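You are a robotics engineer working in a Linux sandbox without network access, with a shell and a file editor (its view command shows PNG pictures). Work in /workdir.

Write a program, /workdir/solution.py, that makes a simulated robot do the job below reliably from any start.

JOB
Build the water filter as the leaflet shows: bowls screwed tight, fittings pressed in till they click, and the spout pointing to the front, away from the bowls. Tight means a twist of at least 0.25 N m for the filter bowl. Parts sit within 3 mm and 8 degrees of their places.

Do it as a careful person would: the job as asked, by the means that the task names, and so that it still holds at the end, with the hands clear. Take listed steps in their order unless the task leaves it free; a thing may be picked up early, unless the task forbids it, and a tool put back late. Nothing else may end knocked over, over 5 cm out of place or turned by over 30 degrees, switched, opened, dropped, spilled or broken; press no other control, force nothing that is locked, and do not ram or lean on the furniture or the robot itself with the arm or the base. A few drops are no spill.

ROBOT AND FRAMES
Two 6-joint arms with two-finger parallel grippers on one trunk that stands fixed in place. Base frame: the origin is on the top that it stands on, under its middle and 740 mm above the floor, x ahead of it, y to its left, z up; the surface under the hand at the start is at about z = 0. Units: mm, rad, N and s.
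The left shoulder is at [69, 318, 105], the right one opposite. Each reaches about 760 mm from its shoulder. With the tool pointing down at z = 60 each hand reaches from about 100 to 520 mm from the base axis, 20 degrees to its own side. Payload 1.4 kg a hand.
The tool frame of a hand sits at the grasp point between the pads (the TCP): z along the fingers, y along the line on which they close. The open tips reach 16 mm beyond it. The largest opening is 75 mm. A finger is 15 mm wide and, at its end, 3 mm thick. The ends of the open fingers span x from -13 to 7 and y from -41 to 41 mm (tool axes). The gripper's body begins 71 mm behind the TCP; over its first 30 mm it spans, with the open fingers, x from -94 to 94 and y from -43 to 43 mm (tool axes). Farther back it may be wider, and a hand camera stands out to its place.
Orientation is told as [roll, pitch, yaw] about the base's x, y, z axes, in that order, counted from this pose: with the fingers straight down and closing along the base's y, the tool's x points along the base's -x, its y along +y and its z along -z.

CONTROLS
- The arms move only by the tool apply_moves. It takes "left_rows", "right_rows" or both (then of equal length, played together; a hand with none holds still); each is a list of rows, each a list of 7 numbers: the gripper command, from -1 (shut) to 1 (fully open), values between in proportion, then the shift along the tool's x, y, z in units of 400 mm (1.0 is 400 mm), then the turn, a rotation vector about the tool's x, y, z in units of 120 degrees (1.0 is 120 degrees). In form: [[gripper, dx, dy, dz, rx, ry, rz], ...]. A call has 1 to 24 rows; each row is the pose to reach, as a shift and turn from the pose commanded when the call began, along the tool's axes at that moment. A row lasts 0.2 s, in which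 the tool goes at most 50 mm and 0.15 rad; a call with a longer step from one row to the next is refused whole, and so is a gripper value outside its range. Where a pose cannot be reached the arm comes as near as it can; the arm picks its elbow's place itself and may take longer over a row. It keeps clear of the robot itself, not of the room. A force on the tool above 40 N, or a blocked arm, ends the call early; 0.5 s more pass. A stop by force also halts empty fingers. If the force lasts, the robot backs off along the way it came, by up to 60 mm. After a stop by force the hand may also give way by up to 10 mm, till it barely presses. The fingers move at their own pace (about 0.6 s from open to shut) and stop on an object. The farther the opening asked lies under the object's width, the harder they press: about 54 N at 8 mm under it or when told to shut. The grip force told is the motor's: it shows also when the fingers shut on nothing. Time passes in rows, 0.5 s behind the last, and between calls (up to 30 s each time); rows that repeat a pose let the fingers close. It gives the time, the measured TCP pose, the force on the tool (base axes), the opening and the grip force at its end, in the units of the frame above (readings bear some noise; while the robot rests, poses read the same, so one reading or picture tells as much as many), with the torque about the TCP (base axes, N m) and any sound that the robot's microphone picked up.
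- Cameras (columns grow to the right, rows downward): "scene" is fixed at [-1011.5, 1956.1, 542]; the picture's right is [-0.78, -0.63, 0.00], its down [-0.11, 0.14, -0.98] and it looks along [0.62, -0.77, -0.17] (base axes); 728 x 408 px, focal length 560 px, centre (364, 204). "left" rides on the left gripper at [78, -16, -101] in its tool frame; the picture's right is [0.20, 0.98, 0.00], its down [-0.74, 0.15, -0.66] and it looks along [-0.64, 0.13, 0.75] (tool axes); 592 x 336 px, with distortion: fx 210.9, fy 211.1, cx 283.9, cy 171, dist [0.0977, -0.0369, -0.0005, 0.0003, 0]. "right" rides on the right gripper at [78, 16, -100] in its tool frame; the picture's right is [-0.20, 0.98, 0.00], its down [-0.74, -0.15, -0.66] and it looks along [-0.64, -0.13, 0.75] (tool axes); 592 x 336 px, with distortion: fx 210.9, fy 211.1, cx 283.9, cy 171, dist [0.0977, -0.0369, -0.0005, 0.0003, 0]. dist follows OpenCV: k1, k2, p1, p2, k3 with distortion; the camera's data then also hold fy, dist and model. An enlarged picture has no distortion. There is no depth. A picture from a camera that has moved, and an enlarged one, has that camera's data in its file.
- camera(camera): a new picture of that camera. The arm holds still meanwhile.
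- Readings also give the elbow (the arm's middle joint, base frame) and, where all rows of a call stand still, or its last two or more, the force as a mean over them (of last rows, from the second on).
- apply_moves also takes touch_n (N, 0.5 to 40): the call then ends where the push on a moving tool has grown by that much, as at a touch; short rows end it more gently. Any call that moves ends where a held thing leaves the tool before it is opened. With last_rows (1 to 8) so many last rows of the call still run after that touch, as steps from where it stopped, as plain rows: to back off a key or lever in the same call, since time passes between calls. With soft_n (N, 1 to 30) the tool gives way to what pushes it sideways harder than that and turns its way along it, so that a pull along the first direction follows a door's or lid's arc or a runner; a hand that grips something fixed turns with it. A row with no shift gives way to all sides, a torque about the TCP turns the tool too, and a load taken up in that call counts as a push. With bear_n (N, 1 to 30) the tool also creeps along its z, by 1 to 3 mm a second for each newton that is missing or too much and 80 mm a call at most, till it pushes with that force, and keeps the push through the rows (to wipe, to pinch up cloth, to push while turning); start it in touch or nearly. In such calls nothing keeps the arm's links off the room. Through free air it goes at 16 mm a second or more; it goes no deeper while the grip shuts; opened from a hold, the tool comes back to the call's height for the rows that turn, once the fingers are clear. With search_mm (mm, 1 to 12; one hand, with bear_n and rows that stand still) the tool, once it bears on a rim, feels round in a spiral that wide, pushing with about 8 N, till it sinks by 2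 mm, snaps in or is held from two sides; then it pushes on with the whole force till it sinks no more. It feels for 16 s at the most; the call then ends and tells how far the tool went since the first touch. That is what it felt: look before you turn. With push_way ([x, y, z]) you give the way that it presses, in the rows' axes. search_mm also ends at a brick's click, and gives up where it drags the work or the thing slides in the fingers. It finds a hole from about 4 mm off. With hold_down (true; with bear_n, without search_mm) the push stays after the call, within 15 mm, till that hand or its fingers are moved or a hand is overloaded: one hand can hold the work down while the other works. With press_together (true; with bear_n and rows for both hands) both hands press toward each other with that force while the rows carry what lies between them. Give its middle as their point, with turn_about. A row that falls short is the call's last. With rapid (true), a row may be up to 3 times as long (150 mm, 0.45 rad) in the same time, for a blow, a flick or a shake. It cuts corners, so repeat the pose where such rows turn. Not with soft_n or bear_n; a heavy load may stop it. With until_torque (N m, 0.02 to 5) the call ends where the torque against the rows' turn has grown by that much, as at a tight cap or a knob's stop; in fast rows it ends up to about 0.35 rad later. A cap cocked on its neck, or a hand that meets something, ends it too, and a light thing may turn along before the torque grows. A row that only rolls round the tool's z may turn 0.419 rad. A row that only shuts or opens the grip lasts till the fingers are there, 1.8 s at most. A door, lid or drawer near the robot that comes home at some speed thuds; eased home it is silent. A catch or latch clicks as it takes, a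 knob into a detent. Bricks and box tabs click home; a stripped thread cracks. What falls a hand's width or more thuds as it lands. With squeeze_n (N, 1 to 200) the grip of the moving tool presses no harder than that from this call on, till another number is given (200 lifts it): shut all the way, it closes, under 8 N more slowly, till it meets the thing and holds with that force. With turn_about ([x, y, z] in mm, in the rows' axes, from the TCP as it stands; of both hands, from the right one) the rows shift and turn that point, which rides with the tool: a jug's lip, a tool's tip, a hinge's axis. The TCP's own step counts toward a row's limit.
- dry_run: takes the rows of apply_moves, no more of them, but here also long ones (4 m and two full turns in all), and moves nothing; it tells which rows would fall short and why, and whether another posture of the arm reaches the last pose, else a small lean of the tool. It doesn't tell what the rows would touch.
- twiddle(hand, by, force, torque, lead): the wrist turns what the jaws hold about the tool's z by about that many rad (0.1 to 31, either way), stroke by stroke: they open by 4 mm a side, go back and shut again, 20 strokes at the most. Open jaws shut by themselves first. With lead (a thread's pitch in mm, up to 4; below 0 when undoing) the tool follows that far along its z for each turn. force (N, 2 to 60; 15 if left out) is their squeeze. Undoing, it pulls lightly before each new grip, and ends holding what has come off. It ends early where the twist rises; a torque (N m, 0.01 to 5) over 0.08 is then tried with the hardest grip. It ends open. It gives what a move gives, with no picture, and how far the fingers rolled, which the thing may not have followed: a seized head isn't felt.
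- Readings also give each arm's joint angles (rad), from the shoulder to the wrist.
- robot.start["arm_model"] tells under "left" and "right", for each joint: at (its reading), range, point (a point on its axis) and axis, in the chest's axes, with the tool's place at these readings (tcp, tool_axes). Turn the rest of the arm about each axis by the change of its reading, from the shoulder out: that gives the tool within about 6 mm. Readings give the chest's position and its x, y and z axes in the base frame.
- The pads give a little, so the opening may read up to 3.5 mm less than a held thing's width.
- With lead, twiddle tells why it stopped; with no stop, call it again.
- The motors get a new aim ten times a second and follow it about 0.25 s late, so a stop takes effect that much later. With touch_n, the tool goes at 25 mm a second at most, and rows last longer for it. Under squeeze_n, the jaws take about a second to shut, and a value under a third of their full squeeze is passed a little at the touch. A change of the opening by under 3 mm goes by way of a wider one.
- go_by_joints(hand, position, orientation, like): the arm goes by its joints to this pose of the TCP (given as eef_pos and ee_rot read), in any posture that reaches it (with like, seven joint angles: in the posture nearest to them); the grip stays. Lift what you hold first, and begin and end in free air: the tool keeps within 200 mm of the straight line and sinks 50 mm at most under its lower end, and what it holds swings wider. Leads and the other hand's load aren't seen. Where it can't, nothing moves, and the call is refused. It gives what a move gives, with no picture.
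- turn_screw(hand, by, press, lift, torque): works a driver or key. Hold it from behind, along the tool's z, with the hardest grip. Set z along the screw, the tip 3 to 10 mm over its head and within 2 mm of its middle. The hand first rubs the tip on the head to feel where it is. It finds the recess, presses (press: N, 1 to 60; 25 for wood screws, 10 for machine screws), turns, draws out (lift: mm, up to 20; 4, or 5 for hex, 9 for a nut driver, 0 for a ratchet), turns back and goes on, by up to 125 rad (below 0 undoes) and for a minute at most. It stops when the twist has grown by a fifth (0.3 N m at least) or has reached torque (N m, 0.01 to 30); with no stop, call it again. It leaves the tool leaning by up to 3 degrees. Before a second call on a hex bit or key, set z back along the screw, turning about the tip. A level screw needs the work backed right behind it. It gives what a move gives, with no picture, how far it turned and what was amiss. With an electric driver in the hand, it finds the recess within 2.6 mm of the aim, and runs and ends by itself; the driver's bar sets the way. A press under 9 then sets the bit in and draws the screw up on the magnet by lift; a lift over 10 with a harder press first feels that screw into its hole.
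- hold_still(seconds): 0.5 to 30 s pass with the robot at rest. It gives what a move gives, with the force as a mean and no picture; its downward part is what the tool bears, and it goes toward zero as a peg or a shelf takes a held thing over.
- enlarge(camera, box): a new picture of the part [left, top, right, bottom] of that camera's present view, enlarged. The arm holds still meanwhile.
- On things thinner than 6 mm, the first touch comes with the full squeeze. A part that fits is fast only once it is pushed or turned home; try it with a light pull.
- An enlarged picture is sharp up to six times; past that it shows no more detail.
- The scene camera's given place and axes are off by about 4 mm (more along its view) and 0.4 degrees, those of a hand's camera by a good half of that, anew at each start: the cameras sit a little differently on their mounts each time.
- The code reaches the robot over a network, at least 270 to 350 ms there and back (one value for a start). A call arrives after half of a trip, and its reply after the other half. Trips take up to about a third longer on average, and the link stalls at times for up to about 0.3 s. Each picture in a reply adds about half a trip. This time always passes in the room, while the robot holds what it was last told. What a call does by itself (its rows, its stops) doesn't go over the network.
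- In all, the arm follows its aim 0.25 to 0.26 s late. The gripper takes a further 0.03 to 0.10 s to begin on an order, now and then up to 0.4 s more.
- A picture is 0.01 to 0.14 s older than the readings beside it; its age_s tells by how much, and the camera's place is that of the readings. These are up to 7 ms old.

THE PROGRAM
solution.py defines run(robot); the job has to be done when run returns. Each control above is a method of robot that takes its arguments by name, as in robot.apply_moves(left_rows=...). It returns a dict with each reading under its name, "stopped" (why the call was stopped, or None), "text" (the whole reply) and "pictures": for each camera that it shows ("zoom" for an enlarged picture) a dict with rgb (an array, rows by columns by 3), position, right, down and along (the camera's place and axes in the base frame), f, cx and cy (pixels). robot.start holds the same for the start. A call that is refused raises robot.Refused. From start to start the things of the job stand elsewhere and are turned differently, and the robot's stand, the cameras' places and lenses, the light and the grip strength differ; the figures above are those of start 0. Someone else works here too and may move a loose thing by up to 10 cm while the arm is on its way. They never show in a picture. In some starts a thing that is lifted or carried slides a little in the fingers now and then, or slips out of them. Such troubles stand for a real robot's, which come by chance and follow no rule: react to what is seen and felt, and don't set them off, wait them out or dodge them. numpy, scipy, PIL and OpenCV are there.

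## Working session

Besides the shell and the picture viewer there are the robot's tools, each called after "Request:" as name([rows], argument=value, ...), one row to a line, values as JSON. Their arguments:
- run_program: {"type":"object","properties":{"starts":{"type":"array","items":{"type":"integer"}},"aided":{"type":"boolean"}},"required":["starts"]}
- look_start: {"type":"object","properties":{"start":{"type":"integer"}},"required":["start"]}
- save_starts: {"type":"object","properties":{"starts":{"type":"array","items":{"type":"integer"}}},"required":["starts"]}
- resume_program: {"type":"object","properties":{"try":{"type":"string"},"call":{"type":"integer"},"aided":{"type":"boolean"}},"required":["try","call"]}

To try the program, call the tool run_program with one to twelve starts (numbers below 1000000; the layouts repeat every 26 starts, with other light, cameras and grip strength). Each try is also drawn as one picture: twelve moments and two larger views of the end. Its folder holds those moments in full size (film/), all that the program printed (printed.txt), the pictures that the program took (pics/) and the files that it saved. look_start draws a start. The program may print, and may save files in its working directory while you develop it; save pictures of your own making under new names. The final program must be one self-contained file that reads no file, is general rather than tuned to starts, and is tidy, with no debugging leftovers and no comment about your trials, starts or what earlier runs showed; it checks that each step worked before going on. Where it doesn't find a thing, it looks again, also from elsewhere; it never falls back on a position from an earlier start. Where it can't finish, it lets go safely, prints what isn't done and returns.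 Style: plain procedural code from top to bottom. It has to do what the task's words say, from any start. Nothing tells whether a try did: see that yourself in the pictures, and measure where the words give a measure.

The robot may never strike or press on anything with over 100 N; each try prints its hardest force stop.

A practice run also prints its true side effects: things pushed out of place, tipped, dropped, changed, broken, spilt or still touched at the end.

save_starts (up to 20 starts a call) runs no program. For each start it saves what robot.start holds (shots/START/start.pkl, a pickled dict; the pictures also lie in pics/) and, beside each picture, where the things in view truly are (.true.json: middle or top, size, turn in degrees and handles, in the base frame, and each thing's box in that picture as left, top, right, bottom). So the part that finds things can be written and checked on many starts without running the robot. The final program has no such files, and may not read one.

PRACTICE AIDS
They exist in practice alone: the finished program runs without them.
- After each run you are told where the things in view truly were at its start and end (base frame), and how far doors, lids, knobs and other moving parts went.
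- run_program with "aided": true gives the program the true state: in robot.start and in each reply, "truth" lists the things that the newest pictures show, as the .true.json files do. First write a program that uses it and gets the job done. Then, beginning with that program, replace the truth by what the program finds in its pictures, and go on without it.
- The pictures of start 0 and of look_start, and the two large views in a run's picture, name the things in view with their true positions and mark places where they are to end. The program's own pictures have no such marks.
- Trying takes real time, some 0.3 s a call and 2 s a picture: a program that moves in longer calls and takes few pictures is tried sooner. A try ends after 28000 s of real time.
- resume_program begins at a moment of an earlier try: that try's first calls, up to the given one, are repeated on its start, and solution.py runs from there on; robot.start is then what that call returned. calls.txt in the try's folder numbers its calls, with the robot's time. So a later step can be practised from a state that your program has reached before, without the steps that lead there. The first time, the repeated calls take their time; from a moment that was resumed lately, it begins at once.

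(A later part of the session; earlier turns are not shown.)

```bash
cd /workdir; cat src/f_see.py dev/trace.py dev/m6.py tr.sh t23.py
```

```text
# ---------------------------------------------------------------- pictures

def camera_pose(picture):
    u, _, v = np.linalg.svd(np.stack([picture["right"], picture["down"], picture["along"]], 1))
    return pose(u @ v, picture["position"])


def lens(picture, squared):
    k = picture.get("dist", (0, 0))
    squared = np.minimum(squared, 3.2)
    return 1 + k[0] * squared + k[1] * squared ** 2


def to_pixels(view, points):
    """Points in the camera's frame to columns and rows."""
    flat = points[..., :2] / np.maximum(points[..., 2:], 1e-3)
    flat = flat * lens(view, (flat ** 2).sum(-1, keepdims=True))
    return flat * [view["f"], view.get("fy", view["f"])] + [view["cx"] - 0.5, view["cy"] - 0.5]


def to_rays(view, pixels):
    bent = (pixels - [view["cx"] - 0.5, view["cy"] - 0.5]) / [view["f"], view.get("fy", view["f"])]
    flat = bent
    for _ in range(10):
        flat = bent / lens(view, (flat ** 2).sum(-1, keepdims=True))
    return unit(np.concatenate([flat, np.ones_like(flat[..., :1])], -1))


def pick(image, pixels, outside=0):
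    """The image's values at any array of pixel places."""
    flat = np.clip(pixels.reshape(-1, 2), -9, 9999).astype(np.float32)
    padded = np.pad(flat, ((0, 512 - len(flat) % 512), (0, 0))).reshape(-1, 512, 2)
    values = cv2.remap(image, padded, None, cv2.INTER_LINEAR, borderValue=(outside,) * 4)
    return values.reshape(-1, *image.shape[2:])[:len(flat)].reshape(pixels.shape[:-1] + image.shape[2:])


def view_camera(view):
    """The true pose of the camera that took a picture, by the present calibration."""
    hand = view["hand"]
    return tool_at(hand, true_joints(ARMS[hand]["error"], view["read"])) @ camera_mount(hand)


def blank_out(mask, pixels):
    cv2.fillConvexPoly(mask, cv2.convexHull(np.clip(pixels, -9999, 9999).astype(np.int32)), 0)


def open_pixels(view, hand, opening, shape):
    """1 where the hand's own fingers and palm don't hide the room."""
    mask = np.ones(shape, np.float32)
    outline = np.array([(7, 3, 16), (-3, 3, 16), (7, 8, -10), (-27, 8, -10), (7, 23, -60), (-52, 16, -38)])
    finger = np.vstack([outline, outline * [1, 0, 1]]) + [0, opening / 2, 0]
    palm = np.array(list(itertools.product((-95, 7), (-62, 62), (-58, -72))))
    for points in (finger, finger * [1, -1, 1], palm):
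        blank_out(mask, to_pixels(view, place(inv(camera_mount(hand)), points)))
    return cv2.erode(mask, np.ones((2 * int(view["f"] / 130) + 1,) * 2))


def take_view(hand, points=None):
    """A picture from a hand's camera; with points (base frame), one enlarged around them."""
    arm, robot = ARMS[hand], WORLD["robot"]
    if points is None:
        reply = robot.camera(camera=hand)
    else:
        pixels = to_pixels(arm["lens"], place(inv(tool_now(hand) @ camera_mount(hand)), points))
        size = np.array(arm["lens"]["rgb"].shape[1::-1])
        low, high = np.clip(pixels.min(0) - 14, 0, size), np.clip(pixels.max(0) + 14, 0, size)
        half = size * np.clip(((high - low) / size).max(), 0.25, 1) / 2
        middle = np.clip((low + high) / 2, half, size - half)
        box = [int(round(value)) for value in np.r_[middle - half, middle + half]]
        reply = robot.enlarge(camera=hand, box=box)
    listen(reply)
    picture = reply["pictures"][hand if points is None else "zoom"]
    read = solve_joints(hand, camera_pose(picture) @ inv(arm["mount"]))
    view = dict(picture, hand=hand, opening=arm["width"],
                read=(arm["read"] if np.isnan(read).any() else read) + arm["play"])
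    return prepare(view)


def prepare(view):
    """Adds to a picture its unhidden part, a smoothed copy (64 steps a level), and the table's grey in that."""
    rgb = view["smooth"] = cv2.GaussianBlur(view["rgb"].astype(np.uint16) * 64 + 128, (7, 7), 0.7)
    view["open"] = open_pixels(view, view["hand"], view["opening"], rgb.shape[:2])
    pale = (view["open"] > 0) & (rgb.min(2) > 0.72 * rgb.max(2)) & (rgb[..., 1] < 1.1 * rgb[..., ::2].max(2))
    view["grey"] = np.float32(np.median(rgb[pale], 0) if pale.sum() > 500 else [9000] * 3)
    return view


def tone_of(smooth):
    """The tones in which edges are sought: colour counts twice as much as brightness."""
    return np.log(smooth + np.float32(1472)) @ np.float32(1.2 * np.eye(3) - 0.2)


# ---------------------------------------------------------------- fitting outlines

def is_inside(body, points):
    r, z, outer, inner = np.hypot(points[..., 0], points[..., 1]), points[..., 2], body["outer"], body["inner"]
    inside = (z > outer[0, 1] + 0.2) & (z < outer[-1, 1] - 0.2) & (r < np.interp(z, outer[:, 1], outer[:, 0]) - 0.2)
    return inside & (r > np.interp(z, inner[:, 1], inner[:, 0]) + 0.2) if len(inner) else inside


def lathe_edges(body, eye, step):
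    """Points and directions of a lathe's circles, and of its sides as seen from the eye."""
    points, directions = [np.zeros((0, 3))], [np.zeros((0, 3))]
    for r, z in body["circles"]:
        a = np.linspace(0, 2 * np.pi, int(np.clip(2 * np.pi * r / step, 8, 100)), endpoint=False)
        points.append(np.stack([r * np.cos(a), r * np.sin(a), 0 * a + z], 1))
        directions.append(np.stack([-np.sin(a), np.cos(a), 0 * a], 1))
    for (r0, z0), (r1, z1) in zip(body["outer"], body["outer"][1:]):
        cosine = (r0 + (r1 - r0) / (z1 - z0) * (eye[2] - z0)) / np.hypot(eye[0], eye[1])
        if z1 - z0 >= 4 and abs(cosine) < 1:
            count = int(np.clip((z1 - z0) / step, 2, 60))
            for a in np.arctan2(eye[1], eye[0]) + np.array([1, -1]) * np.arccos(cosine):
                start, end = (np.array([r * np.cos(a), r * np.sin(a), z]) for r, z in ((r0, z0), (r1, z1)))
                points.append(start + (np.arange(count)[:, None] + 0.5) / count * (end - start))
                directions.append(np.tile(unit(end - start), (count, 1)))
    return np.vstack(points), np.vstack(directions)


def outline(shape, eye, focal):
    """The edges of a shape that it doesn't hide itself, about four pixels apart, in the shape's frame."""
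    points, directions = [], []
    for body, at in shape:
        local = place(inv(at), eye)
        p, d = lathe_edges(body, local, max(1.0, 4 * np.linalg.norm(local) / focal))
        points.append(place(at, p))
        directions.append(d @ at[:3, :3].T)
    points, directions = np.vstack(points), np.vstack(directions)
    rays = points[:, None] + unit(eye - points)[:, None] * np.r_[0.7, 1.5:15:1.5, 15:120:5][:, None]
    shown = np.ones(len(points), bool)
    for body, at in shape:
        shown &= ~is_inside(body, place(inv(at), rays)).any(1)
    return points[shown], directions[shown]


def in_sight(points, eye, obstacles):
    rays = points[:, None] + (eye - points)[:, None] * np.linspace(0.02, 0.9, 28)[:, None]
    shown = np.ones(len(points), bool)
    for obstacle in obstacles:
        shown &= distances(rays, obstacle).min(1) > 0
    return shown


def find_edges(view, pixels, normals, spread):
    """Along each normal, the offset of the best edge near the pixel, and how distinct it is (0 to 1)."""
    reach = int(2.5 * spread) + 3
    steps = np.arange(-reach, reach + 0.1, 0.5)
    lines = pixels[:, None] + normals[:, None] * steps[:, None]
    along = (normals[:, ::-1] * [1, -1])[:, None]
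    lines = np.clip(np.array([lines - along, lines, lines + along]), 0, np.array(view["open"].shape[::-1]) - 1)
    tones = tone_of(pick(view["smooth"], lines)).mean(0)
    slope = np.linalg.norm(tones[:, 2:] - tones[:, :-2], axis=2)
    inner, steps = slope[:, 1:-1], steps[2:-2]
    distinct = np.where((inner >= slope[:, :-2]) & (inner > slope[:, 2:]), inner ** 2 / (inner ** 2 + 0.04 ** 2), 0)
    best = (distinct * np.sqrt(inner) * np.exp(-0.5 * (steps / spread) ** 2)).argmax(1)
    a, b, c = (slope[np.arange(len(best)), best + k] for k in range(3))
    between = np.clip(0.25 * (a - c) / np.minimum(a - 2 * b + c, -1e-6), -0.25, 0.25)
    return steps[best] + between, distinct[np.arange(len(best)), best]


def fit(views, shape, guess, doubt, search=3.0, hiders=()):
    """Moves a shape from its guessed pose till its edges lie on the pictures' edges. The doubt is the guess's
    spread along and about its own axes, search the distance in mm over which an edge is sought.
    Gives the pose, the share of edges found, their number, and the weight of the measurement."""
    cameras = [view_camera(view) for view in views]
    six, prior, samples = np.zeros(6), np.diag(1 / np.square(doubt)), []
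    for turn, share in enumerate((1, 0.8, 0.6, 0.45, 0.3, 0.15, 0, 0)):
        frame = guess @ from_six(six)
        if turn % 4 == 0:
            samples = []
            for view, camera in zip(views, cameras):
                points, directions = outline(shape, place(inv(frame), camera[:3, 3]), view["f"])
                seen = pick(view["open"], to_pixels(view, place(inv(camera) @ frame, points))) > 0.99
                seen[seen] = in_sight(place(frame, points[seen]), camera[:3, 3], hiders)
                if seen.sum() >= 6:
                    samples.append((view, inv(camera), points[seen], directions[seen]))
            if not samples:
                return {"pose": guess, "score": 0.0, "count": 0, "weight": np.zeros((6, 6))}
        rows = []
        for view, to_camera, points, directions in samples:
            local = place(to_camera @ frame, points)
            pixels = to_pixels(view, local)
            normals = unit(to_pixels(view, place(to_camera @ frame, points + 0.1 * directions)) - pixels + 1e-9)
            normals = normals[:, ::-1] * [1, -1]
            scale = view["f"] / np.linalg.norm(local, axis=1).mean()
            least = max(1.0, 0.35 * scale)
            spread = least + share * max(search * scale - least, 0)
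            offsets, distinct = find_edges(view, pixels, normals, spread)
            pulls = np.stack([((to_pixels(view, place(to_camera @ frame, points + 0.01 * e)) - pixels) * normals).sum(1)
                              for e in np.eye(3)], 1) / 0.01
            rows.append(np.c_[np.c_[pulls, np.cross(points, pulls), offsets] / spread, distinct])
        slopes, offsets, distinct = (np.vstack(rows)[:, k] for k in (slice(6), 6, 7))
        change = np.zeros(6)
        for _ in range(4):
            weights = distinct / (1 + 4 * (offsets - slopes @ change) ** 2)
            weight = slopes.T @ (slopes * weights[:, None])
            change = np.linalg.solve(weight + prior, slopes.T @ (weights * offsets) - prior @ six)
        six = to_six(from_six(six) @ from_six(change))
    found = distinct * (np.abs(offsets - slopes @ change) < 0.8)
    return {"pose": guess @ from_six(six), "score": found.mean(), "count": len(found), "weight": weight}


import pickle,time,json,glob,os,sys,functools,traceback,resource
np.set_printoptions(precision=1,suppress=True,linewidth=170)
_T=[None];_N=[0];_LAST={};_QUIET=[False]
def log(*a):
    if _T[0] is None: _T[0]=open('trace.txt','w')
    _print(*a,file=_T[0],flush=True)
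_print=print
def print(*a): log('PRINT',*a);_print(f"[{_N[0]}]",*a) if not str(a[0]).endswith('in place') or 'trouble' in str(a[0]) else None
def six(f): return (to_six(f)/[1,1,1,DEG,DEG,DEG]).round(1).tolist()
def slim(v): return {k:(cv2.imencode('.jpg',x,[1,97])[1] if k=='rgb' else x) for k,x in v.items() if k not in('smooth','open','grey')}
class Proxy:
    def __init__(s,r): s.r=r;s.start=r.start;s.Refused=r.Refused
    def __getattr__(s,name):
        def call(**k):
            out=getattr(s.r,name)(**k);_N[0]+=1;_LAST.update({k:v for k,v in out.items() if k!='pictures'})
            h=[x for x in SIDE if x+'_rows' in k or k.get('hand')==x]
            if name=='dry_run': log(f"  #{_N[0]} dry",out['text'][:200].replace('\n',' '))
            elif h:
                h=h[0];extra=[l for l in out['text'].splitlines() if not l.startswith(('left_','right_','chest','time')) and 'joints allow' not in l]
                log(f"  #{_N[0]} t={out['time']:.0f} {name[:5]} {h[0]} n={len(k.get(h+'_rows',[]))} p={out[h+'_eef_pos']} F={out[h+'_force']} M={out[h+'_moment']} w={out[h+'_width']} g={out[h+'_gripper_force']}",*extra)
            else: log(f"  #{_N[0]} {name} {k}")
            return out
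        return call
def _world(): return {k:v for k,v in WORLD.items() if k not in('robot','sightings','views')}
def checkpoint(tag=''):
    w=_world();w['sightings']=WORLD['sightings']
    pickle.dump(dict(world=w,arms=ARMS,n=_N[0],rng=RANDOM.bit_generator.state),open(f'state_{_N[0]}.pkl','wb'))
    log('CHECKPOINT',_N[0],tag,'cpu %.0f'%time.process_time(),'mem',resource.getrusage(0).ru_maxrss//1000,time.strftime('%H:%M:%S'))
def restore(path,robot):
    d=pickle.load(open(path,'rb'));ARMS.update(d['arms']);WORLD.update(d['world'],robot=robot);_N[0]=d['n'];RANDOM.bit_generator.state=d['rng']
    take_readings(robot.start)
def overlay(view,shape,frame,img=None,scale=1,colour=(255,255,0)):
    cam=view_camera(view)
    img=cv2.resize(view['rgb'],None,fx=scale,fy=scale,interpolation=cv2.INTER_CUBIC) if img is None else img
    p,_=outline(shape,place(inv(frame),cam[:3,3]),view['f'])
    loc=place(inv(cam)@frame,p)
    for u,v in (to_pixels(view,loc[loc[:,2]>10])+0.5)*scale-0.5:
        if abs(u)<5000 and abs(v)<5000: cv2.circle(img,(int(u*16),int(v*16)),8,colour,-1,cv2.LINE_AA,4)
    return img
_fit=fit;_BEST={}
def fit(views,shape,guess,*a,**k):
    r=_fit(views,shape,guess,*a,**k)
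    if not _QUIET[0]:
        log(f"    fit {len(views)}v {len(shape)}b s={r['score']:.2f} n={r['count']} d={six(inv(guess)@r['pose'])}")
        v=views[-1]
        if 'n' in v:
            for n in [n for n in _BEST if n<v['n']-3]: del _BEST[n]
            b=_BEST.setdefault(v['n'],{})
            if r['score']>b.get(len(shape),(0,0,-1))[2]: b[len(shape)]=(shape,r['pose'],r['score'])
            pickle.dump(b,open(f"views/f{v['n']}.pkl",'wb'))
    return r
_take_view=take_view
def take_view(*a,**k):
    v=_take_view(*a,**k);v['n']=_N[0];os.makedirs('views',exist_ok=True)
    w=_world();w.pop('clutter')
    pickle.dump(dict(view=slim(v),arms={h:{k:x for k,x in a.items() if k!='lens'} for h,a in ARMS.items()},world=w),open(f'views/v{_N[0]}.pkl','wb'))
    return v
def traced(f,quiet=False):
    @functools.wraps(f)
    def g(*a,**k):
        log(f.__name__,*[x if isinstance(x,(str,int,float)) else x.get('kind') for x in a if isinstance(x,(str,int,float,dict))])
        q=_QUIET[0];_QUIET[0]=q or quiet
        try: return f(*a,**k)
        finally: _QUIET[0]=q
    return g
for _n in 'take lift look_at_part bring_over let_go travel settle push measure_load line_up lay_down put_aside screw_on recover look_around find_base check_seated withdraw'.split(): globals()[_n]=traced(globals()[_n])
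for _n in 'survey find_parts'.split(): globals()[_n]=traced(globals()[_n],True)
def after(name,show):
    f=globals()[name]
    def g(*a,**k):
        r=f(*a,**k);log(*show(r,*a));return r
    globals()[name]=g
def _loose(): return ' '.join('%s/%s(%d,%d,%d|%d)%.2f'%(p['kind'][:4],p['colour'][:3],*middle_of(p['kind'],p['pose']),np.arccos(np.clip(p['pose'][2,2],-1,1))/DEG,p.get('worth',0)) for p in WORLD['loose'])
after('find_parts',lambda r,*a:('LOOSE',_loose(),'BASE',six(WORLD['base'])))
after('plan_step',lambda p,*a:('PLAN',a[0],a[1],p['part']['kind'],'%.2f'%p['worth'],p['hand'],'lean %.0f'%(np.arccos(-p['grasp'][2,2])/DEG),'z %.0f'%p['grasp'][2,3],'from',p['part']['pose'][:3,3],'station',None if p['station'] is None else six(p['station'])))
after('look_at_work',lambda f,hand,seat:('AT',six(inv(f)@load_pose(hand)),'seat off',six(inv(WORLD['base']@seat)@f)[:3]))
after('enter',lambda r,hand,m:('ENTER',r,offset_from(hand,m)))
after('stroke_range',lambda r,hand,f,g,s:('RANGE',(np.array(r)-s)/DEG))
after('turn_bowl',lambda r,hand,f,g,a,b,*st:('TURN %.2f of %.2f twist %.2f'%(a-r,a-b,twist(hand,f)),offset_from(hand,f),'z %.1f'%f[2,3]))
after('best_fit',lambda r,v,kind,g,*a:('BEST',kind,'%.2f'%r['score'],r['count'],six(inv(g[0])@r['pose'])))
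after('best_match',lambda r,a,kind,m:('MATCH',kind,'%.3f'%r[0],None if r[1] is None else middle_of(kind,r[1])))
after('outline_share',lambda r,v,kind,f:('SHARE',kind,'%.2f'%r[0],middle_of(kind,r[1]),'tilt %.0f'%(np.arccos(r[1][2,2].clip(-1,1))/DEG),'close' if v and v[0]['f']>215 else ''))
def which_run(robot):
    for r in sorted(glob.glob('/workdir/runs/03[13]_*'),reverse=True):
        d=pickle.load(open(sorted(glob.glob(r+'/state_*.pkl'))[0],'rb'))
        if np.allclose(d['arms']['left']['lens']['position'],robot.start['pictures']['left']['position'],atol=.3): return os.path.basename(r)
_send=send
def send(hand,*a,**k):
    try: return _send(hand,*a,**k)
    finally:
        e=(ARMS[hand]['order']-ARMS[hand]['read'])/DEG
        if np.abs(e).max()>2.8: log('LAG',e.round().astype(int).tolist())
_work_on=work_on
def work_on(kind,colour,seat):
    checkpoint(kind+' '+colour)
    return _work_on(kind,colour,seat)
_run=run
def guarded(f,*a):
    try: f(*a)
    except Exception: _print(traceback.format_exc()[-700:]);log(traceback.format_exc())
    log('END t=',_LAST.get('time'),'cpu %.0f'%time.process_time(),time.strftime('%H:%M:%S'))
def run(robot): guarded(_run,Proxy(robot))
def quick(robot,run,steps):
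    """Skips the survey: takes calibration and places from the first checkpoint of an earlier run."""
    path=min(glob.glob(f'/workdir/runs/{run}/state_*.pkl'),key=lambda f:int(f.split('_')[-1][:-4]))
    d=pickle.load(open(path,'rb'));begin(robot)
    for h in SIDE: ARMS[h]['error']=d['arms'][h]['error']
    for h in SIDE: park(h)
    WORLD.update({k:d['world'][k] for k in('base','loose','fixtures','clutter')})
    STEPS[:]=[STEPS[k] for k in steps]+[s for k,s in enumerate(STEPS) if k not in steps]
    for step in STEPS[:len(steps)]:
        if not do_step(*step): break
    leave()
def go_on(path,robot):
    restore(path,Proxy(robot))
    for step in STEPS[len(WORLD['fitted']):]:
        if not do_step(*step): break
    leave()
# lets each part fall once, to practise the recovery
_bring_over=bring_over;DROPS={}
def drop(hand):
    log('DROP at',six(load_pose(hand)))
    set_opening(hand,73);ARMS[hand]['width']=0
    raise Trouble('let fall on purpose')
def bring_over(hand,target,rise):
    mode=DROPS.pop(len(WORLD['fitted']),None)
    if mode=='near':
        way=unit((target[:3,3]-load_pose(hand)[:3,3])*[1,1,0])
        goal=shift(*(np.array([-way[0],-way[1],0])*(75 if ARMS[hand]['held']['kind']=='ring' else 10)+[0,0,30]))@tool_now(hand)@about(1,8*DEG)
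        if joint_room(hand,joints_for(hand,goal))>0: glide(hand,goal)
        drop(hand)
    _bring_over(hand,target,rise)
    if mode=='over':
        glide(hand,shift(-9,6,10)@tool_now(hand));drop(hand)
    if mode=='seat':
        line_up(hand,STEPS[len(WORLD['fitted'])][3],ENTRY[ARMS[hand]['held']['kind']]);drop(hand)
def job(robot):
    run=which_run(robot);log('LIKE',run);k=int(run.split('start')[1])
    steps=PICK[k]
    DROPS.update({i:m for i,(s,m) in enumerate(steps)})
    path=min(glob.glob(f'/workdir/runs/{run}/state_*.pkl'),key=lambda f:int(f.split('_')[-1][:-4]))
    d=pickle.load(open(path,'rb'));begin(robot)
    for h in SIDE: ARMS[h]['error']=d['arms'][h]['error']
    for h in SIDE: park(h)
    WORLD.update({k:d['world'][k] for k in('base','loose','fixtures','clutter','sightings')})
    ks=[s for s,m in steps];STEPS[:]=[STEPS[k] for k in ks]+[s for k,s in enumerate(STEPS) if k not in ks]
    for step in STEPS[:len(ks)]:
        if not do_step(*step):
            print('GAVE UP',step[0]);leave()
            WORLD['loose']=[p for p in WORLD['loose'] if (p['kind'],p['colour'])!=step[1:3] or step[1] in('ring','bowl')]
            WORLD['fitted'].append(dict(kind=step[1],seat=shift(0,0,-900)))
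    leave()
SEARCHES_PER_STEP=2;MOVES_PER_STEP=9
PICK={59:[(0,'over'),(4,'over')],58:[(7,None),(10,'over')],72:[(3,'near'),(4,None),(5,None)],75:[(1,'seat'),(6,'seat')]}
def run(robot): guarded(job,Proxy(robot))
#!/bin/bash
# tr.sh run from to [full]
f=$(ls -d runs/$1*/trace.txt|head -1)
awk -v a=${2:-0} -v b=${3:-99999} '/^  #/{n=substr($1,2)+0} n>=a && n<=b' $f | if [ -z "$4" ]; then grep -v "^    fit\|^  #.* \(enlarge\|camera\)\|^  #[0-9]* t=.*g=[0-9.-]*$\|^travel\|^measure_\|^look_at_part\|^settle\|^withdraw\|^push\|^let_go\|^find_parts"; else grep -v "enlarge\|camera\|^measure_"; fi | cut -c1-${W:-230} | sed -e 's/ M=\[[^]]*\]//' -e 's/apply //' -e 's/ g=[0-9.-]*//' -e 's/ t=[0-9]*//' -e 's/, /,/g' -e 's/ cpu.*//' -e 's/\.0\([],]\)/\1/g' -e 's/; the commanded.*//'
from D import *
def first_state(run):
    path=min(glob.glob(f'/workdir/runs/{run}/state_*.pkl'),key=lambda f:int(f.split('_')[-1][:-4]))
    d=pickle.load(open(path,'rb'));ARMS.update(d['arms']);WORLD.update(d['world'],leeway=0)
def plan_all(k,steps=STEPS):
    o=[];t=time.time()
    for name,kind,colour,seat in steps:
        for n in range(5):
            try: p=plan_step(kind,colour,seat)
            except Trouble as e: o.append(kind[:2]+'FAIL');break
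            g=p['grasp'];txt='%s%.2f%s%d'%(p['part']['kind'][:2],p['worth'],p['hand'][0],np.arccos(-g[2,2])/DEG)
            if p['station'] is None: o.append(txt);WORLD['loose']=[q for q in WORLD['loose'] if q is not p['part']];break
            o.append(txt+'->(%d,%d,%d)'%(*middle_of(p['part']['kind'],p['station'])[:2],np.arccos(p['station'][2,2])/DEG));p['part']['pose']=p['station']
        WORLD['fitted'].append(dict(kind=kind,seat=seat))
    print(k,'%.0fs'%(time.time()-t),*o,flush=True)
if __name__=='__main__':
    for run in sys.argv[1:]:
        first_state(run);plan_all(run)
```

```bash
cd /workdir; W=260 ./tr.sh 037_start92 548 597 full | grep -v "^    fit" | head -130
```

```text
BEST bowl 0.64 397 [0.1,0,0.4,-0.1,-0.2,0]
PRINT bowl 2: in place
CHECKPOINT 548 bowl blue
PLAN bowl blue bowl 0.40 right lean 73 z 75 from [491.6 -23.1  -1.3] station None
travel left
  #549 go_by l n=0 p=[440.6,211.3,200] F=[0.5,-1.1,-2.4] w=70.7
  #550 l n=16 p=[278.9,577.6,386.5] F=[-0.1,-0.6,-4.1] w=70.7
take right bowl
travel right 71
  #551 go_by r n=0 p=[273.1,-567.7,368.5] F=[-2.7,0.5,-2.5] w=75.1
  #552 r n=21 p=[431.4,-19.1,170.1] F=[0.5,-0.3,1.5] w=71.0
  #553 r n=7 p=[429.9,-20.6,93] F=[0.4,-0.2,1.8] w=71.0
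look_at_part right bowl 5
BEST bowl 0.74 322 [-1.8,0.7,-2.4,0.3,0.2,-0.1]
  #555 r n=5 p=[461.5,-27.9,78.2] F=[-4.1,-3.9,1] w=71.0
look_at_part right bowl 2
BEST bowl 0.73 373 [0.2,0.4,-0,-0.1,0.2,-0.1]
  #557 r n=7 p=[493.7,-24,71.4] F=[-3.5,-2.7,0.8] w=71.0
settle right 1.8
  #558 r n=4 p=[494.7,-22.9,72.5] F=[-4,-1.4,1.3] w=52.5
lift right
  #559 r n=6 p=[495.8,-22.1,97.2] F=[-1,-1.1,-4.1] w=52.5
bring_over right 106
travel right
  #561 r n=3 p=[496.8,-22.3,143] F=[-0.6,0.1,-3.9] w=52.5
  #562 r n=8 p=[427.8,111.7,335.4] F=[-0.4,-0.7,-4] w=52.5
  #563 r n=9 p=[472.5,111.8,224.9] F=[-0.6,0.3,0.5] w=52.5
line_up right 98.49999999999999
AT [1.2,-1.4,112.9,0.2,0.2,130.3] seat off [0.5,0.6,-2.2]
settle right
  #566 r n=7 p=[469.5,115.5,217.9] F=[1,0.1,1.4] w=52.5
  #567 r n=8 p=[468.8,115,214] F=[1.2,-0.1,2.3] w=52.5
  #568 r n=8 p=[470.7,115.7,217.1] F=[1,0.2,2.5] w=52.5
  #569 r n=8 p=[473.3,116.3,203.4] F=[-2.3,-2.7,0.1] w=52.5
ENTER True [-0.8  0.2 -7.4]
line_up right 13.5
  #570 r n=12 p=[470,115.2,137.9] F=[0.4,0.1,1.5] w=52.5
AT [7,-2.5,22.2,0.2,0.8,134.1] seat off [-0.3,-0.2,0.2]
settle right
  #573 r n=7 p=[472.9,120.6,132] F=[0.8,-0.1,2.3] w=52.5
  #574 r n=8 p=[473.1,121.2,133.2] F=[1.6,-0.5,1.9] w=52.5
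  #575 r n=7 p=[472.8,121.6,133.5] F=[0.5,-0.7,2.4] w=52.5
  #576 r n=8 p=[474,121.5,125.9] F=[-2.5,-1.2,1.9] w=52.5
ENTER True [ 0.3 -0.  -3.6]
screw_on right
RANGE [-50.  70.]
  #577 r n=11 p=[474.6,119.1,126] F=[-2.7,-8.7,0.8] w=52.5
LAG [1,2,-1,3,1,-1]
TURN 0.87 of 0.87 twist 0.10 [2.2 3.1 0.9] z 48.4
  #578 r n=1 p=[475.3,118.5,127.1] F=[-0.2,2.2,0] w=52.5
  #579 r n=4 p=[475.8,118.9,127.7] F=[0.5,0.3,-0.4] w=73.3
  #580 go_by r n=0 p=[475.8,119,127.8] F=[-0.1,-2.6,-1.8] w=73.3
  #581 r n=21 p=[480,122.4,131.2] F=[-10.2,-3.1,-2.2] w=73.3
settle right
  #582 r n=7 p=[471.4,124.8,133.7] F=[10.3,2.7,2.3] w=73.3
  #583 r n=4 p=[471.3,125.2,133.8] F=[4.3,1.2,0.2] w=51.8
  #584 r n=24 p=[479.7,112.7,124.9] F=[1.1,5.6,3.6] w=51.8 stopped in row 23 (right hand): the torque grew by the amount asked
TURN 2.07 of 2.09 twist -0.06 [8.5 9.4 0.4] z 48.0
  #585 r n=3 p=[478.5,113.6,124.8] F=[-1.7,-12.1,-0.2] w=51.8
LAG [1,3,-5,5,0,-3]
TURN 0.04 of 0.04 twist 0.05 [7.5 8.2 0.2] z 48.0
  #586 r n=3 p=[478.3,113.1,124.8] F=[-2.5,-12,0.5] w=51.8
LAG [1,4,-7,6,0,-3]
TURN 0.04 of 0.04 twist 0.02 [ 8.   8.1 -0.1] z 48.0
PRINT trouble: a pose is out of the right arm's reach
recover
withdraw right
  #587 r n=4 p=[482.5,111.5,125.7] F=[-3.2,-2.8,-0.5] w=51.8
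LAG [0,4,-11,8,0,1]
  #588 r n=3 p=[482.5,110.8,125.3] F=[0.8,6.4,3.2] w=51.8
PRINT trouble: the right arm ended short of its goal: it lags far behind
CHECKPOINT 588 bowl blue
bring_over right 106
travel right
  #589 go_by r n=0 p=[482.5,111.1,125.2] F=[-0.9,-2.9,0.1] w=51.8
PRINT trouble: no clear way for the right arm
recover
withdraw right
  #590 r n=3 p=[483,110.6,125.2] F=[-4.7,-10,0] w=51.8
CHECKPOINT 590 bowl blue
put_aside right
lay_down right
bring_over right 25
travel right
PRINT trouble: no clear way for the right arm
recover
withdraw right
CHECKPOINT 590 bowl blue
put_aside right
lay_down right
bring_over right 25
travel right
PRINT trouble: no clear way for the right arm
recover
withdraw right
CHECKPOINT 590 bowl blue
put_aside right
lay_down right
bring_over right 25
travel right
PRINT trouble: no clear way for the right arm
recover
withdraw right
CHECKPOINT 590 bowl blue
put_aside right
lay_down right
bring_over right 25
travel right
PRINT trouble: no clear way for the right arm
recover
withdraw right
CHECKPOINT 590 bowl blue
put_aside right
lay_down right
bring_over right 25
travel right
PRINT trouble: no clear way for the right arm
recover
withdraw right
CHECKPOINT 590 bowl blue
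put_aside right
lay_down right
bring_over right 25
travel right
PRINT trouble: no clear way for the right arm
recover
withdraw right
CHECKPOINT 590 bowl blue
put_aside right
lay_down right
```

```bash
cd /workdir; W=240 ./tr.sh 037_start103 606 700 full | grep -v "^    fit" | head -130; grep -h "PLAN spout" runs/03[137]_*/trace.txt | cut -c1-170
```

```text
  #606 l n=4 p=[378.8,233,120] F=[0.9,-0.8,-0.1] w=71.0
withdraw left
  #607 l n=8 p=[343.4,240.3,175.1] F=[-0.6,-1,-2.6] w=71.0
check_seated left bowl
BEST bowl 0.62 426 [0.1,-0.2,0.2,0.2,0.1,-0]
PRINT bowl 3: in place
CHECKPOINT 609 spout chrome
PLAN spout chrome spout 0.22 right lean 43 z 96 from [255.2 113.9   6.8] station [318.8,184.9,35.7,0,0,-59.9]
travel left
  #610 go_by l n=0 p=[344.5,240.9,177.4] F=[0.7,0,-1.3] w=71.0
  #611 l n=16 p=[262.5,564.1,359.3] F=[1.4,-1.4,-3.6] w=71.0
take right spout
travel right 29
  #612 go_by r n=0 p=[261.1,-566.2,367.5] F=[-1.1,0.2,-1.8] w=74.9
  #613 r n=24 p=[257,65.5,172.4] F=[-0.2,-0.2,2.7] w=29.2
  #614 r n=5 p=[258.7,66,155.1] F=[3,3.6,2.6] w=29.2
look_at_part right spout 5
BEST spout 0.67 224 [-0.8,-1.4,0.3,0.3,0.5,-3.5]
  #616 r n=5 p=[255,84.3,124.7] F=[-0.4,-0.8,1.1] w=29.2
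look_at_part right spout 2
BEST spout 0.77 221 [0.2,1.9,-2.3,-0.2,-0.2,1.4]
  #618 r n=7 p=[258.2,111.7,101.2] F=[-2.8,-3.9,-1] w=29.2
settle right 1.8
  #619 r n=7 p=[258.3,111.2,103.1] F=[-1.7,-3.7,0.2] w=29.2
  #620 r n=7 p=[256.4,107.7,100] F=[-1.3,-3.7,-1.2] w=29.2
  #621 r n=7 p=[256.9,109.4,101] F=[-2.5,-5,-1] w=29.2
  #622 r n=4 p=[257.8,110.7,101.3] F=[-2.2,-5,0.6] w=10.5
lift right
  #623 r n=6 p=[261,109.7,129] F=[0.1,1.5,-2.3] w=10.5
lay_down right
bring_over right 25
travel right
  #625 r n=2 p=[260.6,110.7,149.1] F=[-0.1,0.5,-3.1] w=10.5
  #626 r n=14 p=[321.5,179.2,162.5] F=[-3.5,-7.3,-5.3] w=10.5
line_up right 12
  #627 r n=4 p=[323.1,178.9,154.6] F=[3,8,3.2] w=10.5
AT [0.6,1.8,20.6,0.2,0.2,-0.1] seat off [-1.4,-0.5,1.2]
settle right
  #630 r n=7 p=[319.7,179,145.9] F=[3,9,2.5] w=10.5
  #631 r n=7 p=[320.5,179.3,152.5] F=[4.2,7.1,1.9] w=10.5
  #632 r n=8 p=[321.5,179.9,142.2] F=[-1.7,-1.6,1.4] w=10.5
  #633 r n=3 p=[322.6,180.1,132.5] F=[-2.2,-3.9,-0.2] w=10.5
ENTER True [  0.7   0.1 -13.8]
  #634 r n=4 p=[324.5,177.3,132.5] F=[4,9,2.4] w=10.5 heard: snap
let_go right
  #635 r n=1 p=[323.6,178,132.2] F=[0,1.3,-0.8] w=10.5
  #636 r n=4 p=[323.5,178.1,132.3] F=[0.3,-0.7,-0.1] w=28.5
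withdraw right
  #637 r n=8 p=[286.3,157,184.7] F=[1.2,0.5,-2.1] w=28.5
CHECKPOINT 637 spout chrome
PLAN spout chrome spout 0.50 left lean 43 z 96 from [318.8 184.9  35.7] station None
travel right
  #638 go_by r n=0 p=[286.2,157.1,185] F=[1.6,0.9,-1.2] w=28.5
  #639 r n=4 p=[351.2,91.1,249.2] F=[0.8,1.8,-1.2] w=28.5
  #640 r n=24 p=[272.9,-560.7,366] F=[2,-0.6,3.7] w=28.5
  #641 r n=4 p=[263.7,-564.6,366.5] F=[1.6,-1.1,1.4] w=28.5
take left spout
travel left 29
  #642 l n=13 p=[346.3,221.1,236.6] F=[-0.4,1,1.2] w=29.2
  #643 l n=9 p=[283.3,175.5,176.9] F=[2,-1.3,1.7] w=29.2
look_at_part left spout 5
BEST spout 0.59 227 [-2.3,-0.8,-0.2,0.5,0.4,2.9]
  #645 l n=5 p=[301.7,182.8,148] F=[-0.8,-0.6,1.6] w=29.2
look_at_part left spout 2
BEST spout 0.61 225 [0.5,-0.6,-0.9,-0.9,0,-2.2]
  #647 l n=6 p=[319.3,194.1,125.3] F=[1.3,-4.5,0.5] w=29.2
settle left 1.8
  #648 l n=4 p=[319.6,193.8,125.3] F=[0.8,-3.9,2.3] w=10.5
AT [0.2,-0.4,0.1,0.1,-0,28.4] seat off [-0.8,-1.8,-0.9]
  #651 l n=24 p=[316.3,193.5,122.5] F=[-1.9,-13.6,5.3] w=10.9
  #652 l n=12 p=[308.9,195.1,121.6] F=[-7.3,-14.6,7.8] w=13.7
LAG [2,-1,2,-5,-3,-6]
let_go left
  #653 l n=1 p=[308.7,196.2,122.1] F=[-2.7,-7.7,1] w=13.3
  #654 l n=4 p=[307.2,195.6,121.5] F=[-2.7,-0.6,-1] w=28.9
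withdraw left
  #655 l n=8 p=[266.1,190.3,173.4] F=[1.5,1.8,-2.7] w=28.9
check_seated left spout
look_around 50 2
travel left
  #656 go_by l n=0 p=[266.1,190.2,173.6] F=[1,0.2,-1.5] w=28.9
  #657 l n=22 p=[264.5,210.6,227.7] F=[1.8,1.4,-2.3] w=28.9
travel left
  #659 l n=24 p=[328.3,198.8,235.7] F=[-3.4,0.2,-2.5] w=28.9
  #660 l n=10 p=[378,215.9,260.2] F=[-2.8,0.2,-3.6] w=28.9
BEST spout 0.29 316 [-2.4,-3.1,2.3,0.1,1.3,2]
PRINT spout: in place
travel left
  #662 l n=18 p=[259.9,560.7,360.4] F=[0.9,-0.7,-1.2] w=28.9
PRINT the water filter is built
END 1582.8
PLAN spout chrome spout 0.29 right lean 50 z 96 from [204.9 154.7   6.5] station [378.4, 188.4, 35.7, 0.0, 0.0, -59.9]
PLAN spout chrome spout 0.64 left lean 35 z 96 from [378.4 188.4  35.7] station None
PLAN spout chrome spout 0.47 right lean 35 z 96 from [ 199.  -132.1    8.4] station None
PLAN spout chrome spout 0.67 right lean 35 z 96 from [ 183.2 -101.8    6.4] station None
PLAN spout chrome spout 0.59 right lean 35 z 96 from [ 181.5 -130.8    3.5] station None
PLAN spout chrome spout 0.58 left lean 28 z 82 from [203.7 154.8   6.4] station None
PLAN spout chrome spout 0.19 right lean 70 z 62 from [ 247.3 -141.8   15.5] station [292.0, -34.9, 35.7, 0.0, 0.0, -25.8]
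PLAN spout chrome spout 0.16 left lean 70 z 62 from [ 250.8 -141.6   16.7] station [292.0, -34.9, 35.7, 0.0, 0.0, -10.8]
PLAN spout chrome spout 0.03 right lean 70 z 62 from [ 250.7 -141.7   14.9] station [292.0, -34.9, 35.7, 0.0, 0.0, -25.8]
PLAN spout chrome spout 0.31 right lean 63 z 63 from [ 410. -150.   15.] station [292.0, -34.9, 35.7, 0.0, 0.0, 4.2]
PLAN spout chrome spout 0.99 right lean 35 z 96 from [292.  -34.9  35.7] station None
PLAN spout chrome spout 0.76 left lean 28 z 96 from [ 177.  -105.2    6.2] station None
PLAN spout chrome spout 0.22 left lean 73 z 64 from [ 227.8 -107.2   14.7] station [340.7, 41.1, 35.7, 0.0, 0.0, -82.5]
PLAN spout chrome spout 0.62 left lean 43 z 96 from [340.7  41.1  35.7] station None
PLAN spout chrome spout 0.30 right lean 43 z 96 from [255.1 112.3   7.4] station [322.3, 183.5, 35.7, 0.0, 0.0, -58.1]
PLAN spout chrome spout 0.47 left lean 43 z 96 from [322.3 183.5  35.7] station None
PLAN spout chrome spout 0.63 right lean 35 z 96 from [164.2 -97.7   5.9] station None
PLAN spout chrome spout 0.44 right lean 28 z 96 from [ 171.5 -163.3    4.9] station None
PLAN spout chrome spout 0.32 right lean 43 z 96 from [231.3  50.8   7.6] station None
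PLAN spout chrome spout 0.64 right lean 35 z 96 from [239.6 -62.2   6.3] station None
PLAN spout chrome spout 0.59 right lean 28 z 96 from [ 166.3 -143.1    6.1] station None
PLAN spout chrome spout 0.67 right lean 35 z 96 from [230.  -62.9   6. ] station None
PLAN spout chrome spout 0.67 right lean 35 z 96 from [371.7 -25.8  33.1] station None
PLAN spout chrome spout 0.30 right lean 43 z 96 from [241.9  55.8   8.2] station None
PLAN spout chrome spout 0.60 right lean 35 z 96 from [ 214.4 -114.7    6.5] station None
PLAN spout chrome spout 0.65 left lean 43 z 96 from [371.1 -24.9  35.2] station None
PLAN spout chrome spout 0.74 right lean 28 z 96 from [ 233.8 -130.3    5.9] station None
PLAN spout chrome spout 0.61 right lean 35 z 96 from [ 188.7 -107.     6.3] station None
PLAN spout chrome spout 0.68 right lean 35 z 96 from [253.6 -45.    7.2] station None
PLAN spout chrome spout 0.76 left lean 28 z 96 from [ 248.2 -106.6    6.9] station None
PLAN spout chrome spout 0.22 right lean 43 z 96 from [255.2 113.9   6.8] station [318.8, 184.9, 35.7, 0.0, 0.0, -59.9]
PLAN spout chrome spout 0.50 left lean 43 z 96 from [318.8 184.9  35.7] station None
PLAN spout chrome spout 0.72 right lean 28 z 96 from [ 239.  -108.1    6.9] station None
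PLAN spout chrome spout 0.76 left lean 28 z 96 from [ 253.4 -122.     7.3] station None
PLAN spout chrome spout 0.12 left lean 70 z 62 from [ 249.9 -143.2   15.9] station [292.1, -35.8, 35.7, 0.0, 0.0, -11.1]
PLAN spout chrome spout 0.12 right lean 63 z 63 from [ 250.8 -143.4   17.5] station [292.1, -35.8, 35.7, 0.0, 0.0, -26.1]
PLAN spout chrome spout 0.67 right lean 28 z 96 from [292.1 -35.8  35.7] station None
PLAN spout chrome spout 0.76 left lean 28 z 96 from [ 177.  -108.8    6.5] station None
PLAN spout chrome spout 0.19 right lean 70 z 62 from [ 271.7 -121.2   19.6] station [322.0, -27.7, 35.7, 0.0, 0.0, -18.5]
PLAN spout chrome spout 0.63 right lean 35 z 96 from [322.  -27.7  35.7] station None
PLAN spout chrome spout 0.57 right lean 28 z 96 from [ 167.8 -144.5    4.2] station None
PLAN spout chrome spout 0.17 left lean 73 z 64 from [ 226.7 -105.1   17.7] station [338.7, 40.4, 35.7, 0.0, 0.0, -83.1]
PLAN spout chrome spout 0.62 left lean 43 z 96 from [338.7  40.4  35.7] station None
PLAN spout chrome spout 0.15 left lean 40 z 67 from [241.8  54.7   9.5] station None
PLAN spout chrome spout 0.24 right lean 47 z 66 from [205.9  79.3  16.7] station [221.5, 103.5, 35.7, -0.0, -0.0, -176.6]
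PLAN spout chrome spout 0.73 left lean 28 z 96 from [221.5 103.5  35.7] station None
PLAN spout chrome spout 0.61 right lean 35 z 96 from [ 214.5 -114.7    5.6] station None
```

```bash
cd /workdir; for f in $(grep -l "PLAN spout.*station \[" runs/03[137]_*/trace.txt); do echo == $f; awk '/PLAN spout/{p=1} p' $f | grep "PLAN\|ENTER\|heard\|^AT\|LAG\|BEST spout\|trouble\|check_seated" | sed -e 's/ M=\[[^]]*\]//' -e 's/apply //' -e 's/ g=[0-9.-]*//' -e 's/ t=[0-9]*//' -e 's/, /,/g' | cut -c1-130 | grep -v "BEST spout 0.[5-9]" ; done | head -120
```

```text
== runs/031_start10/trace.txt
PLAN spout chrome spout 0.29 right lean 50 z 96 from [204.9 154.7   6.5] station [378.4,188.4,35.7,0.0,0.0,-59.9]
AT [-1.5,-1.1,20.9,0.5,-0.5,0.5] seat off [0.9,-0.3,1.7]
ENTER True [ -1.    1.7 -13.2]
PLAN spout chrome spout 0.64 left lean 35 z 96 from [378.4 188.4  35.7] station None
AT [-0.1,0.5,1.0,2.8,-0.8,29.1] seat off [0.7,-0.9,0.8]
  #627 l n=5 p=[379.9,194.8,123.3] F=[-1.6,-0.7,7.0] w=10.6 heard: snap
check_seated left spout
== runs/031_start29/trace.txt
PLAN spout chrome spout 0.19 right lean 70 z 62 from [ 247.3 -141.8   15.5] station [292.0,-34.9,35.7,0.0,0.0,-25.8]
LAG [-1,1,2,-3,1,1]
LAG [-1,2,2,-3,0,0]
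LAG [-1,2,2,-4,0,0]
LAG [-1,2,2,-4,0,0]
LAG [-1,2,3,-4,-1,0]
PRINT trouble: the fingers don't get round the spout
PLAN spout chrome spout 0.16 left lean 70 z 62 from [ 250.8 -141.6   16.7] station [292.0,-34.9,35.7,0.0,0.0,-10.8]
BEST spout 0.47 289 [-0.4,0.0,0.3,0.3,0.2,0.5]
PRINT trouble: the left arm ended short of its goal: left hand out of reach,approached as far as the arm can: row 6 (row 6: the ar
LAG [-2,-4,-2,2,1,1]
PLAN spout chrome spout 0.03 right lean 70 z 62 from [ 250.7 -141.7   14.9] station [292.0,-34.9,35.7,0.0,0.0,-25.8]
LAG [-1,1,2,-3,0,1]
LAG [-1,2,2,-4,0,0]
LAG [-1,2,3,-4,0,0]
LAG [-1,2,3,-4,0,0]
LAG [-1,2,3,-4,0,1]
PRINT trouble: the spout can't be placed as it is held
PLAN spout chrome spout 0.31 right lean 63 z 63 from [ 410. -150.   15.] station [292.0,-34.9,35.7,0.0,0.0,4.2]
LAG [-1,2,1,-3,1,1]
AT [1.2,0.2,17.5,0.7,-0.0,0.1] seat off [-1.4,0.0,0.6]
ENTER True [  0.6  -0.5 -10.2]
PLAN spout chrome spout 0.99 right lean 35 z 96 from [292.  -34.9  35.7] station None
BEST spout 0.45 195 [0.9,0.1,0.1,1.2,0.5,-5.8]
AT [-1.2,0.5,20.3,0.1,-0.1,0.3] seat off [1.0,-0.0,1.0]
LAG [0,3,1,-1,-1,0]
ENTER False [-0.8 -0.4 -3.5]
AT [0.3,-0.8,20.2,-0.0,0.1,-0.4] seat off [1.0,0.1,1.2]
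ENTER True [  0.1   1.3 -13.3]
  #821 r n=4 p=[287.4,-29.6,136.9] F=[2.0,4.6,4.3] w=10.7 heard: snap stops so far: 1,the hardest at 40 N
check_seated right spout
== runs/031_start38/trace.txt
PLAN spout chrome spout 0.22 left lean 73 z 64 from [ 227.8 -107.2   14.7] station [340.7,41.1,35.7,0.0,0.0,-82.5]
AT [0.5,2.2,20.6,0.9,0.2,0.3] seat off [-0.9,-2.1,0.4]
ENTER True [ 0.4  0.8 -8.5]
PLAN spout chrome spout 0.62 left lean 43 z 96 from [340.7  41.1  35.7] station None
AT [-1.0,1.6,0.5,2.4,2.5,13.3] seat off [0.5,-0.7,-0.5]
  #746 l n=4 p=[352.3,55.6,123.0] F=[-2.3,2.0,3.8] w=10.6 heard: snap
LAG [0,2,0,3,-1,0]
check_seated left spout
== runs/031_start51/trace.txt
PLAN spout chrome spout 0.30 right lean 43 z 96 from [255.1 112.3   7.4] station [322.3,183.5,35.7,0.0,0.0,-58.1]
AT [-1.2,-1.5,18.3,-0.0,0.7,4.0] seat off [-0.5,0.8,0.8]
ENTER True [  1.2   0.4 -12.3]
  #692 r n=4 p=[324.1,178.8,133.6] F=[3.6,9.6,2.9] w=10.6 heard: snap
PLAN spout chrome spout 0.47 left lean 43 z 96 from [322.3 183.5  35.7] station None
AT [-0.5,0.7,-0.1,-0.2,0.1,28.2] seat off [-2.2,-4.2,-0.6]
  #709 l n=11 p=[320.4,192.7,121.0] F=[1.0,-2.3,2.3] w=10.6 heard: pop
  #710 l n=4 p=[320.3,192.0,119.8] F=[-0.1,0.6,9.3] w=10.6 heard: snap
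check_seated left spout
== runs/037_start103/trace.txt
PLAN spout chrome spout 0.22 right lean 43 z 96 from [255.2 113.9   6.8] station [318.8,184.9,35.7,0.0,0.0,-59.9]
AT [0.6,1.8,20.6,0.2,0.2,-0.1] seat off [-1.4,-0.5,1.2]
ENTER True [  0.7   0.1 -13.8]
  #634 r n=4 p=[324.5,177.3,132.5] F=[4.0,9.0,2.4] w=10.5 heard: snap
PLAN spout chrome spout 0.50 left lean 43 z 96 from [318.8 184.9  35.7] station None
AT [0.2,-0.4,0.1,0.1,-0.0,28.4] seat off [-0.8,-1.8,-0.9]
LAG [2,-1,2,-5,-3,-6]
check_seated left spout
BEST spout 0.29 316 [-2.4,-3.1,2.3,0.1,1.3,2.0]
== runs/037_start81/trace.txt
PLAN spout chrome spout 0.12 left lean 70 z 62 from [ 249.9 -143.2   15.9] station [292.1,-35.8,35.7,0.0,0.0,-11.1]
PRINT trouble: the left arm ended short of its goal: left hand out of reach,approached as far as the arm can: row 5 (row 5: the ar
LAG [-1,-3,-3,3,1,1]
PLAN spout chrome spout 0.12 right lean 63 z 63 from [ 250.8 -143.4   17.5] station [292.1,-35.8,35.7,0.0,0.0,-26.1]
LAG [-1,1,2,-3,1,0]
AT [0.8,-3.1,22.2,-0.8,0.5,-0.2] seat off [-1.9,-0.3,0.5]
ENTER True [  0.   -0.6 -11.3]
PLAN spout chrome spout 0.67 right lean 28 z 96 from [292.1 -35.8  35.7] station None
AT [-1.3,-0.3,19.5,0.0,0.3,-0.3] seat off [0.4,-0.4,1.3]
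ENTER True [-0.1 -0.1 -9.3]
  #690 r n=4 p=[288.6,-29.8,138.6] F=[2.8,5.2,2.7] w=10.5 heard: snap
check_seated right spout
BEST spout 0.48 312 [-0.5,0.7,-0.3,-0.2,0.6,-1.0]
== runs/037_start87/trace.txt
PLAN spout chrome spout 0.19 right lean 70 z 62 from [ 271.7 -121.2   19.6] station [322.0,-27.7,35.7,0.0,0.0,-18.5]
BEST spout 0.49 238 [0.0,-2.2,-0.6,-0.2,0.1,-0.4]
AT [0.2,5.2,20.8,1.3,-0.6,-1.4] seat off [-1.3,-3.1,-0.5]
ENTER True [ 0.1  3.1 -7.3]
PLAN spout chrome spout 0.63 right lean 35 z 96 from [322.  -27.7  35.7] station None
AT [-1.4,-4.8,22.6,-0.9,0.3,0.1] seat off [0.4,-0.6,-0.3]
ENTER True [  0.4  -0.1 -10.6]
  #898 r n=4 p=[309.2,-13.0,143.1] F=[3.8,4.8,2.3] w=10.8 heard: snap
check_seated right spout
== runs/037_start90/trace.txt
PLAN spout chrome spout 0.17 left lean 73 z 64 from [ 226.7 -105.1   17.7] station [338.7,40.4,35.7,0.0,0.0,-83.1]
BEST spout 0.44 208 [3.7,-0.3,1.7,-0.7,-0.6,-0.6]
AT [-2.9,-0.3,18.6,0.0,0.6,-3.9] seat off [1.4,-1.3,0.9]
ENTER True [ -0.4   0.8 -10.3]
PLAN spout chrome spout 0.62 left lean 43 z 96 from [338.7  40.4  35.7] station None
AT [-1.6,1.4,0.8,2.4,2.5,12.4] seat off [2.5,-0.0,-0.1]
  #739 l n=4 p=[350.0,53.8,125.3] F=[-4.5,1.5,3.6] w=10.6 heard: snap stops so far: 1
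LAG [0,2,0,3,-1,-1]
check_seated left spout
BEST spout 0.48 230 [1.1,-0.4,-0.6,-0.9,-0.4,0.1]
== runs/037_start92/trace.txt
PLAN spout chrome spout 0.15 left lean 40 z 67 from [241.8  54.7   9.5] station None
BEST spout 0.12 326 [-13.0,-1.4,1.5,-1.1,0.2,1.0]
PRINT trouble: the spout isn't where it was seen
PLAN spout chrome spout 0.24 right lean 47 z 66 from [205.9  79.3  16.7] station [221.5,103.5,35.7,-0.0,-0.0,-176.6]
AT [3.2,-0.6,20.2,-1.8,-1.4,-0.1] seat off [0.2,-1.5,0.4]
ENTER True [ -0.4   2.5 -12.4]
PLAN spout chrome spout 0.73 left lean 28 z 96 from [221.5 103.5  35.7] station None
AT [0.7,-1.4,20.9,0.1,0.3,-0.1] seat off [-0.4,0.6,1.7]
ENTER True [-0.3 -0.7 -9.9]
  #822 l n=4 p=[216.5,90.2,141.1] F=[-2.3,0.4,4.3] w=10.7 heard: snap stops so far: 1
LAG [1,1,1,3,-1,0]
check_seated left spout
BEST spout 0.39 301 [1.8,-0.5,1.8,0.4,-1.1,-1.4]
```

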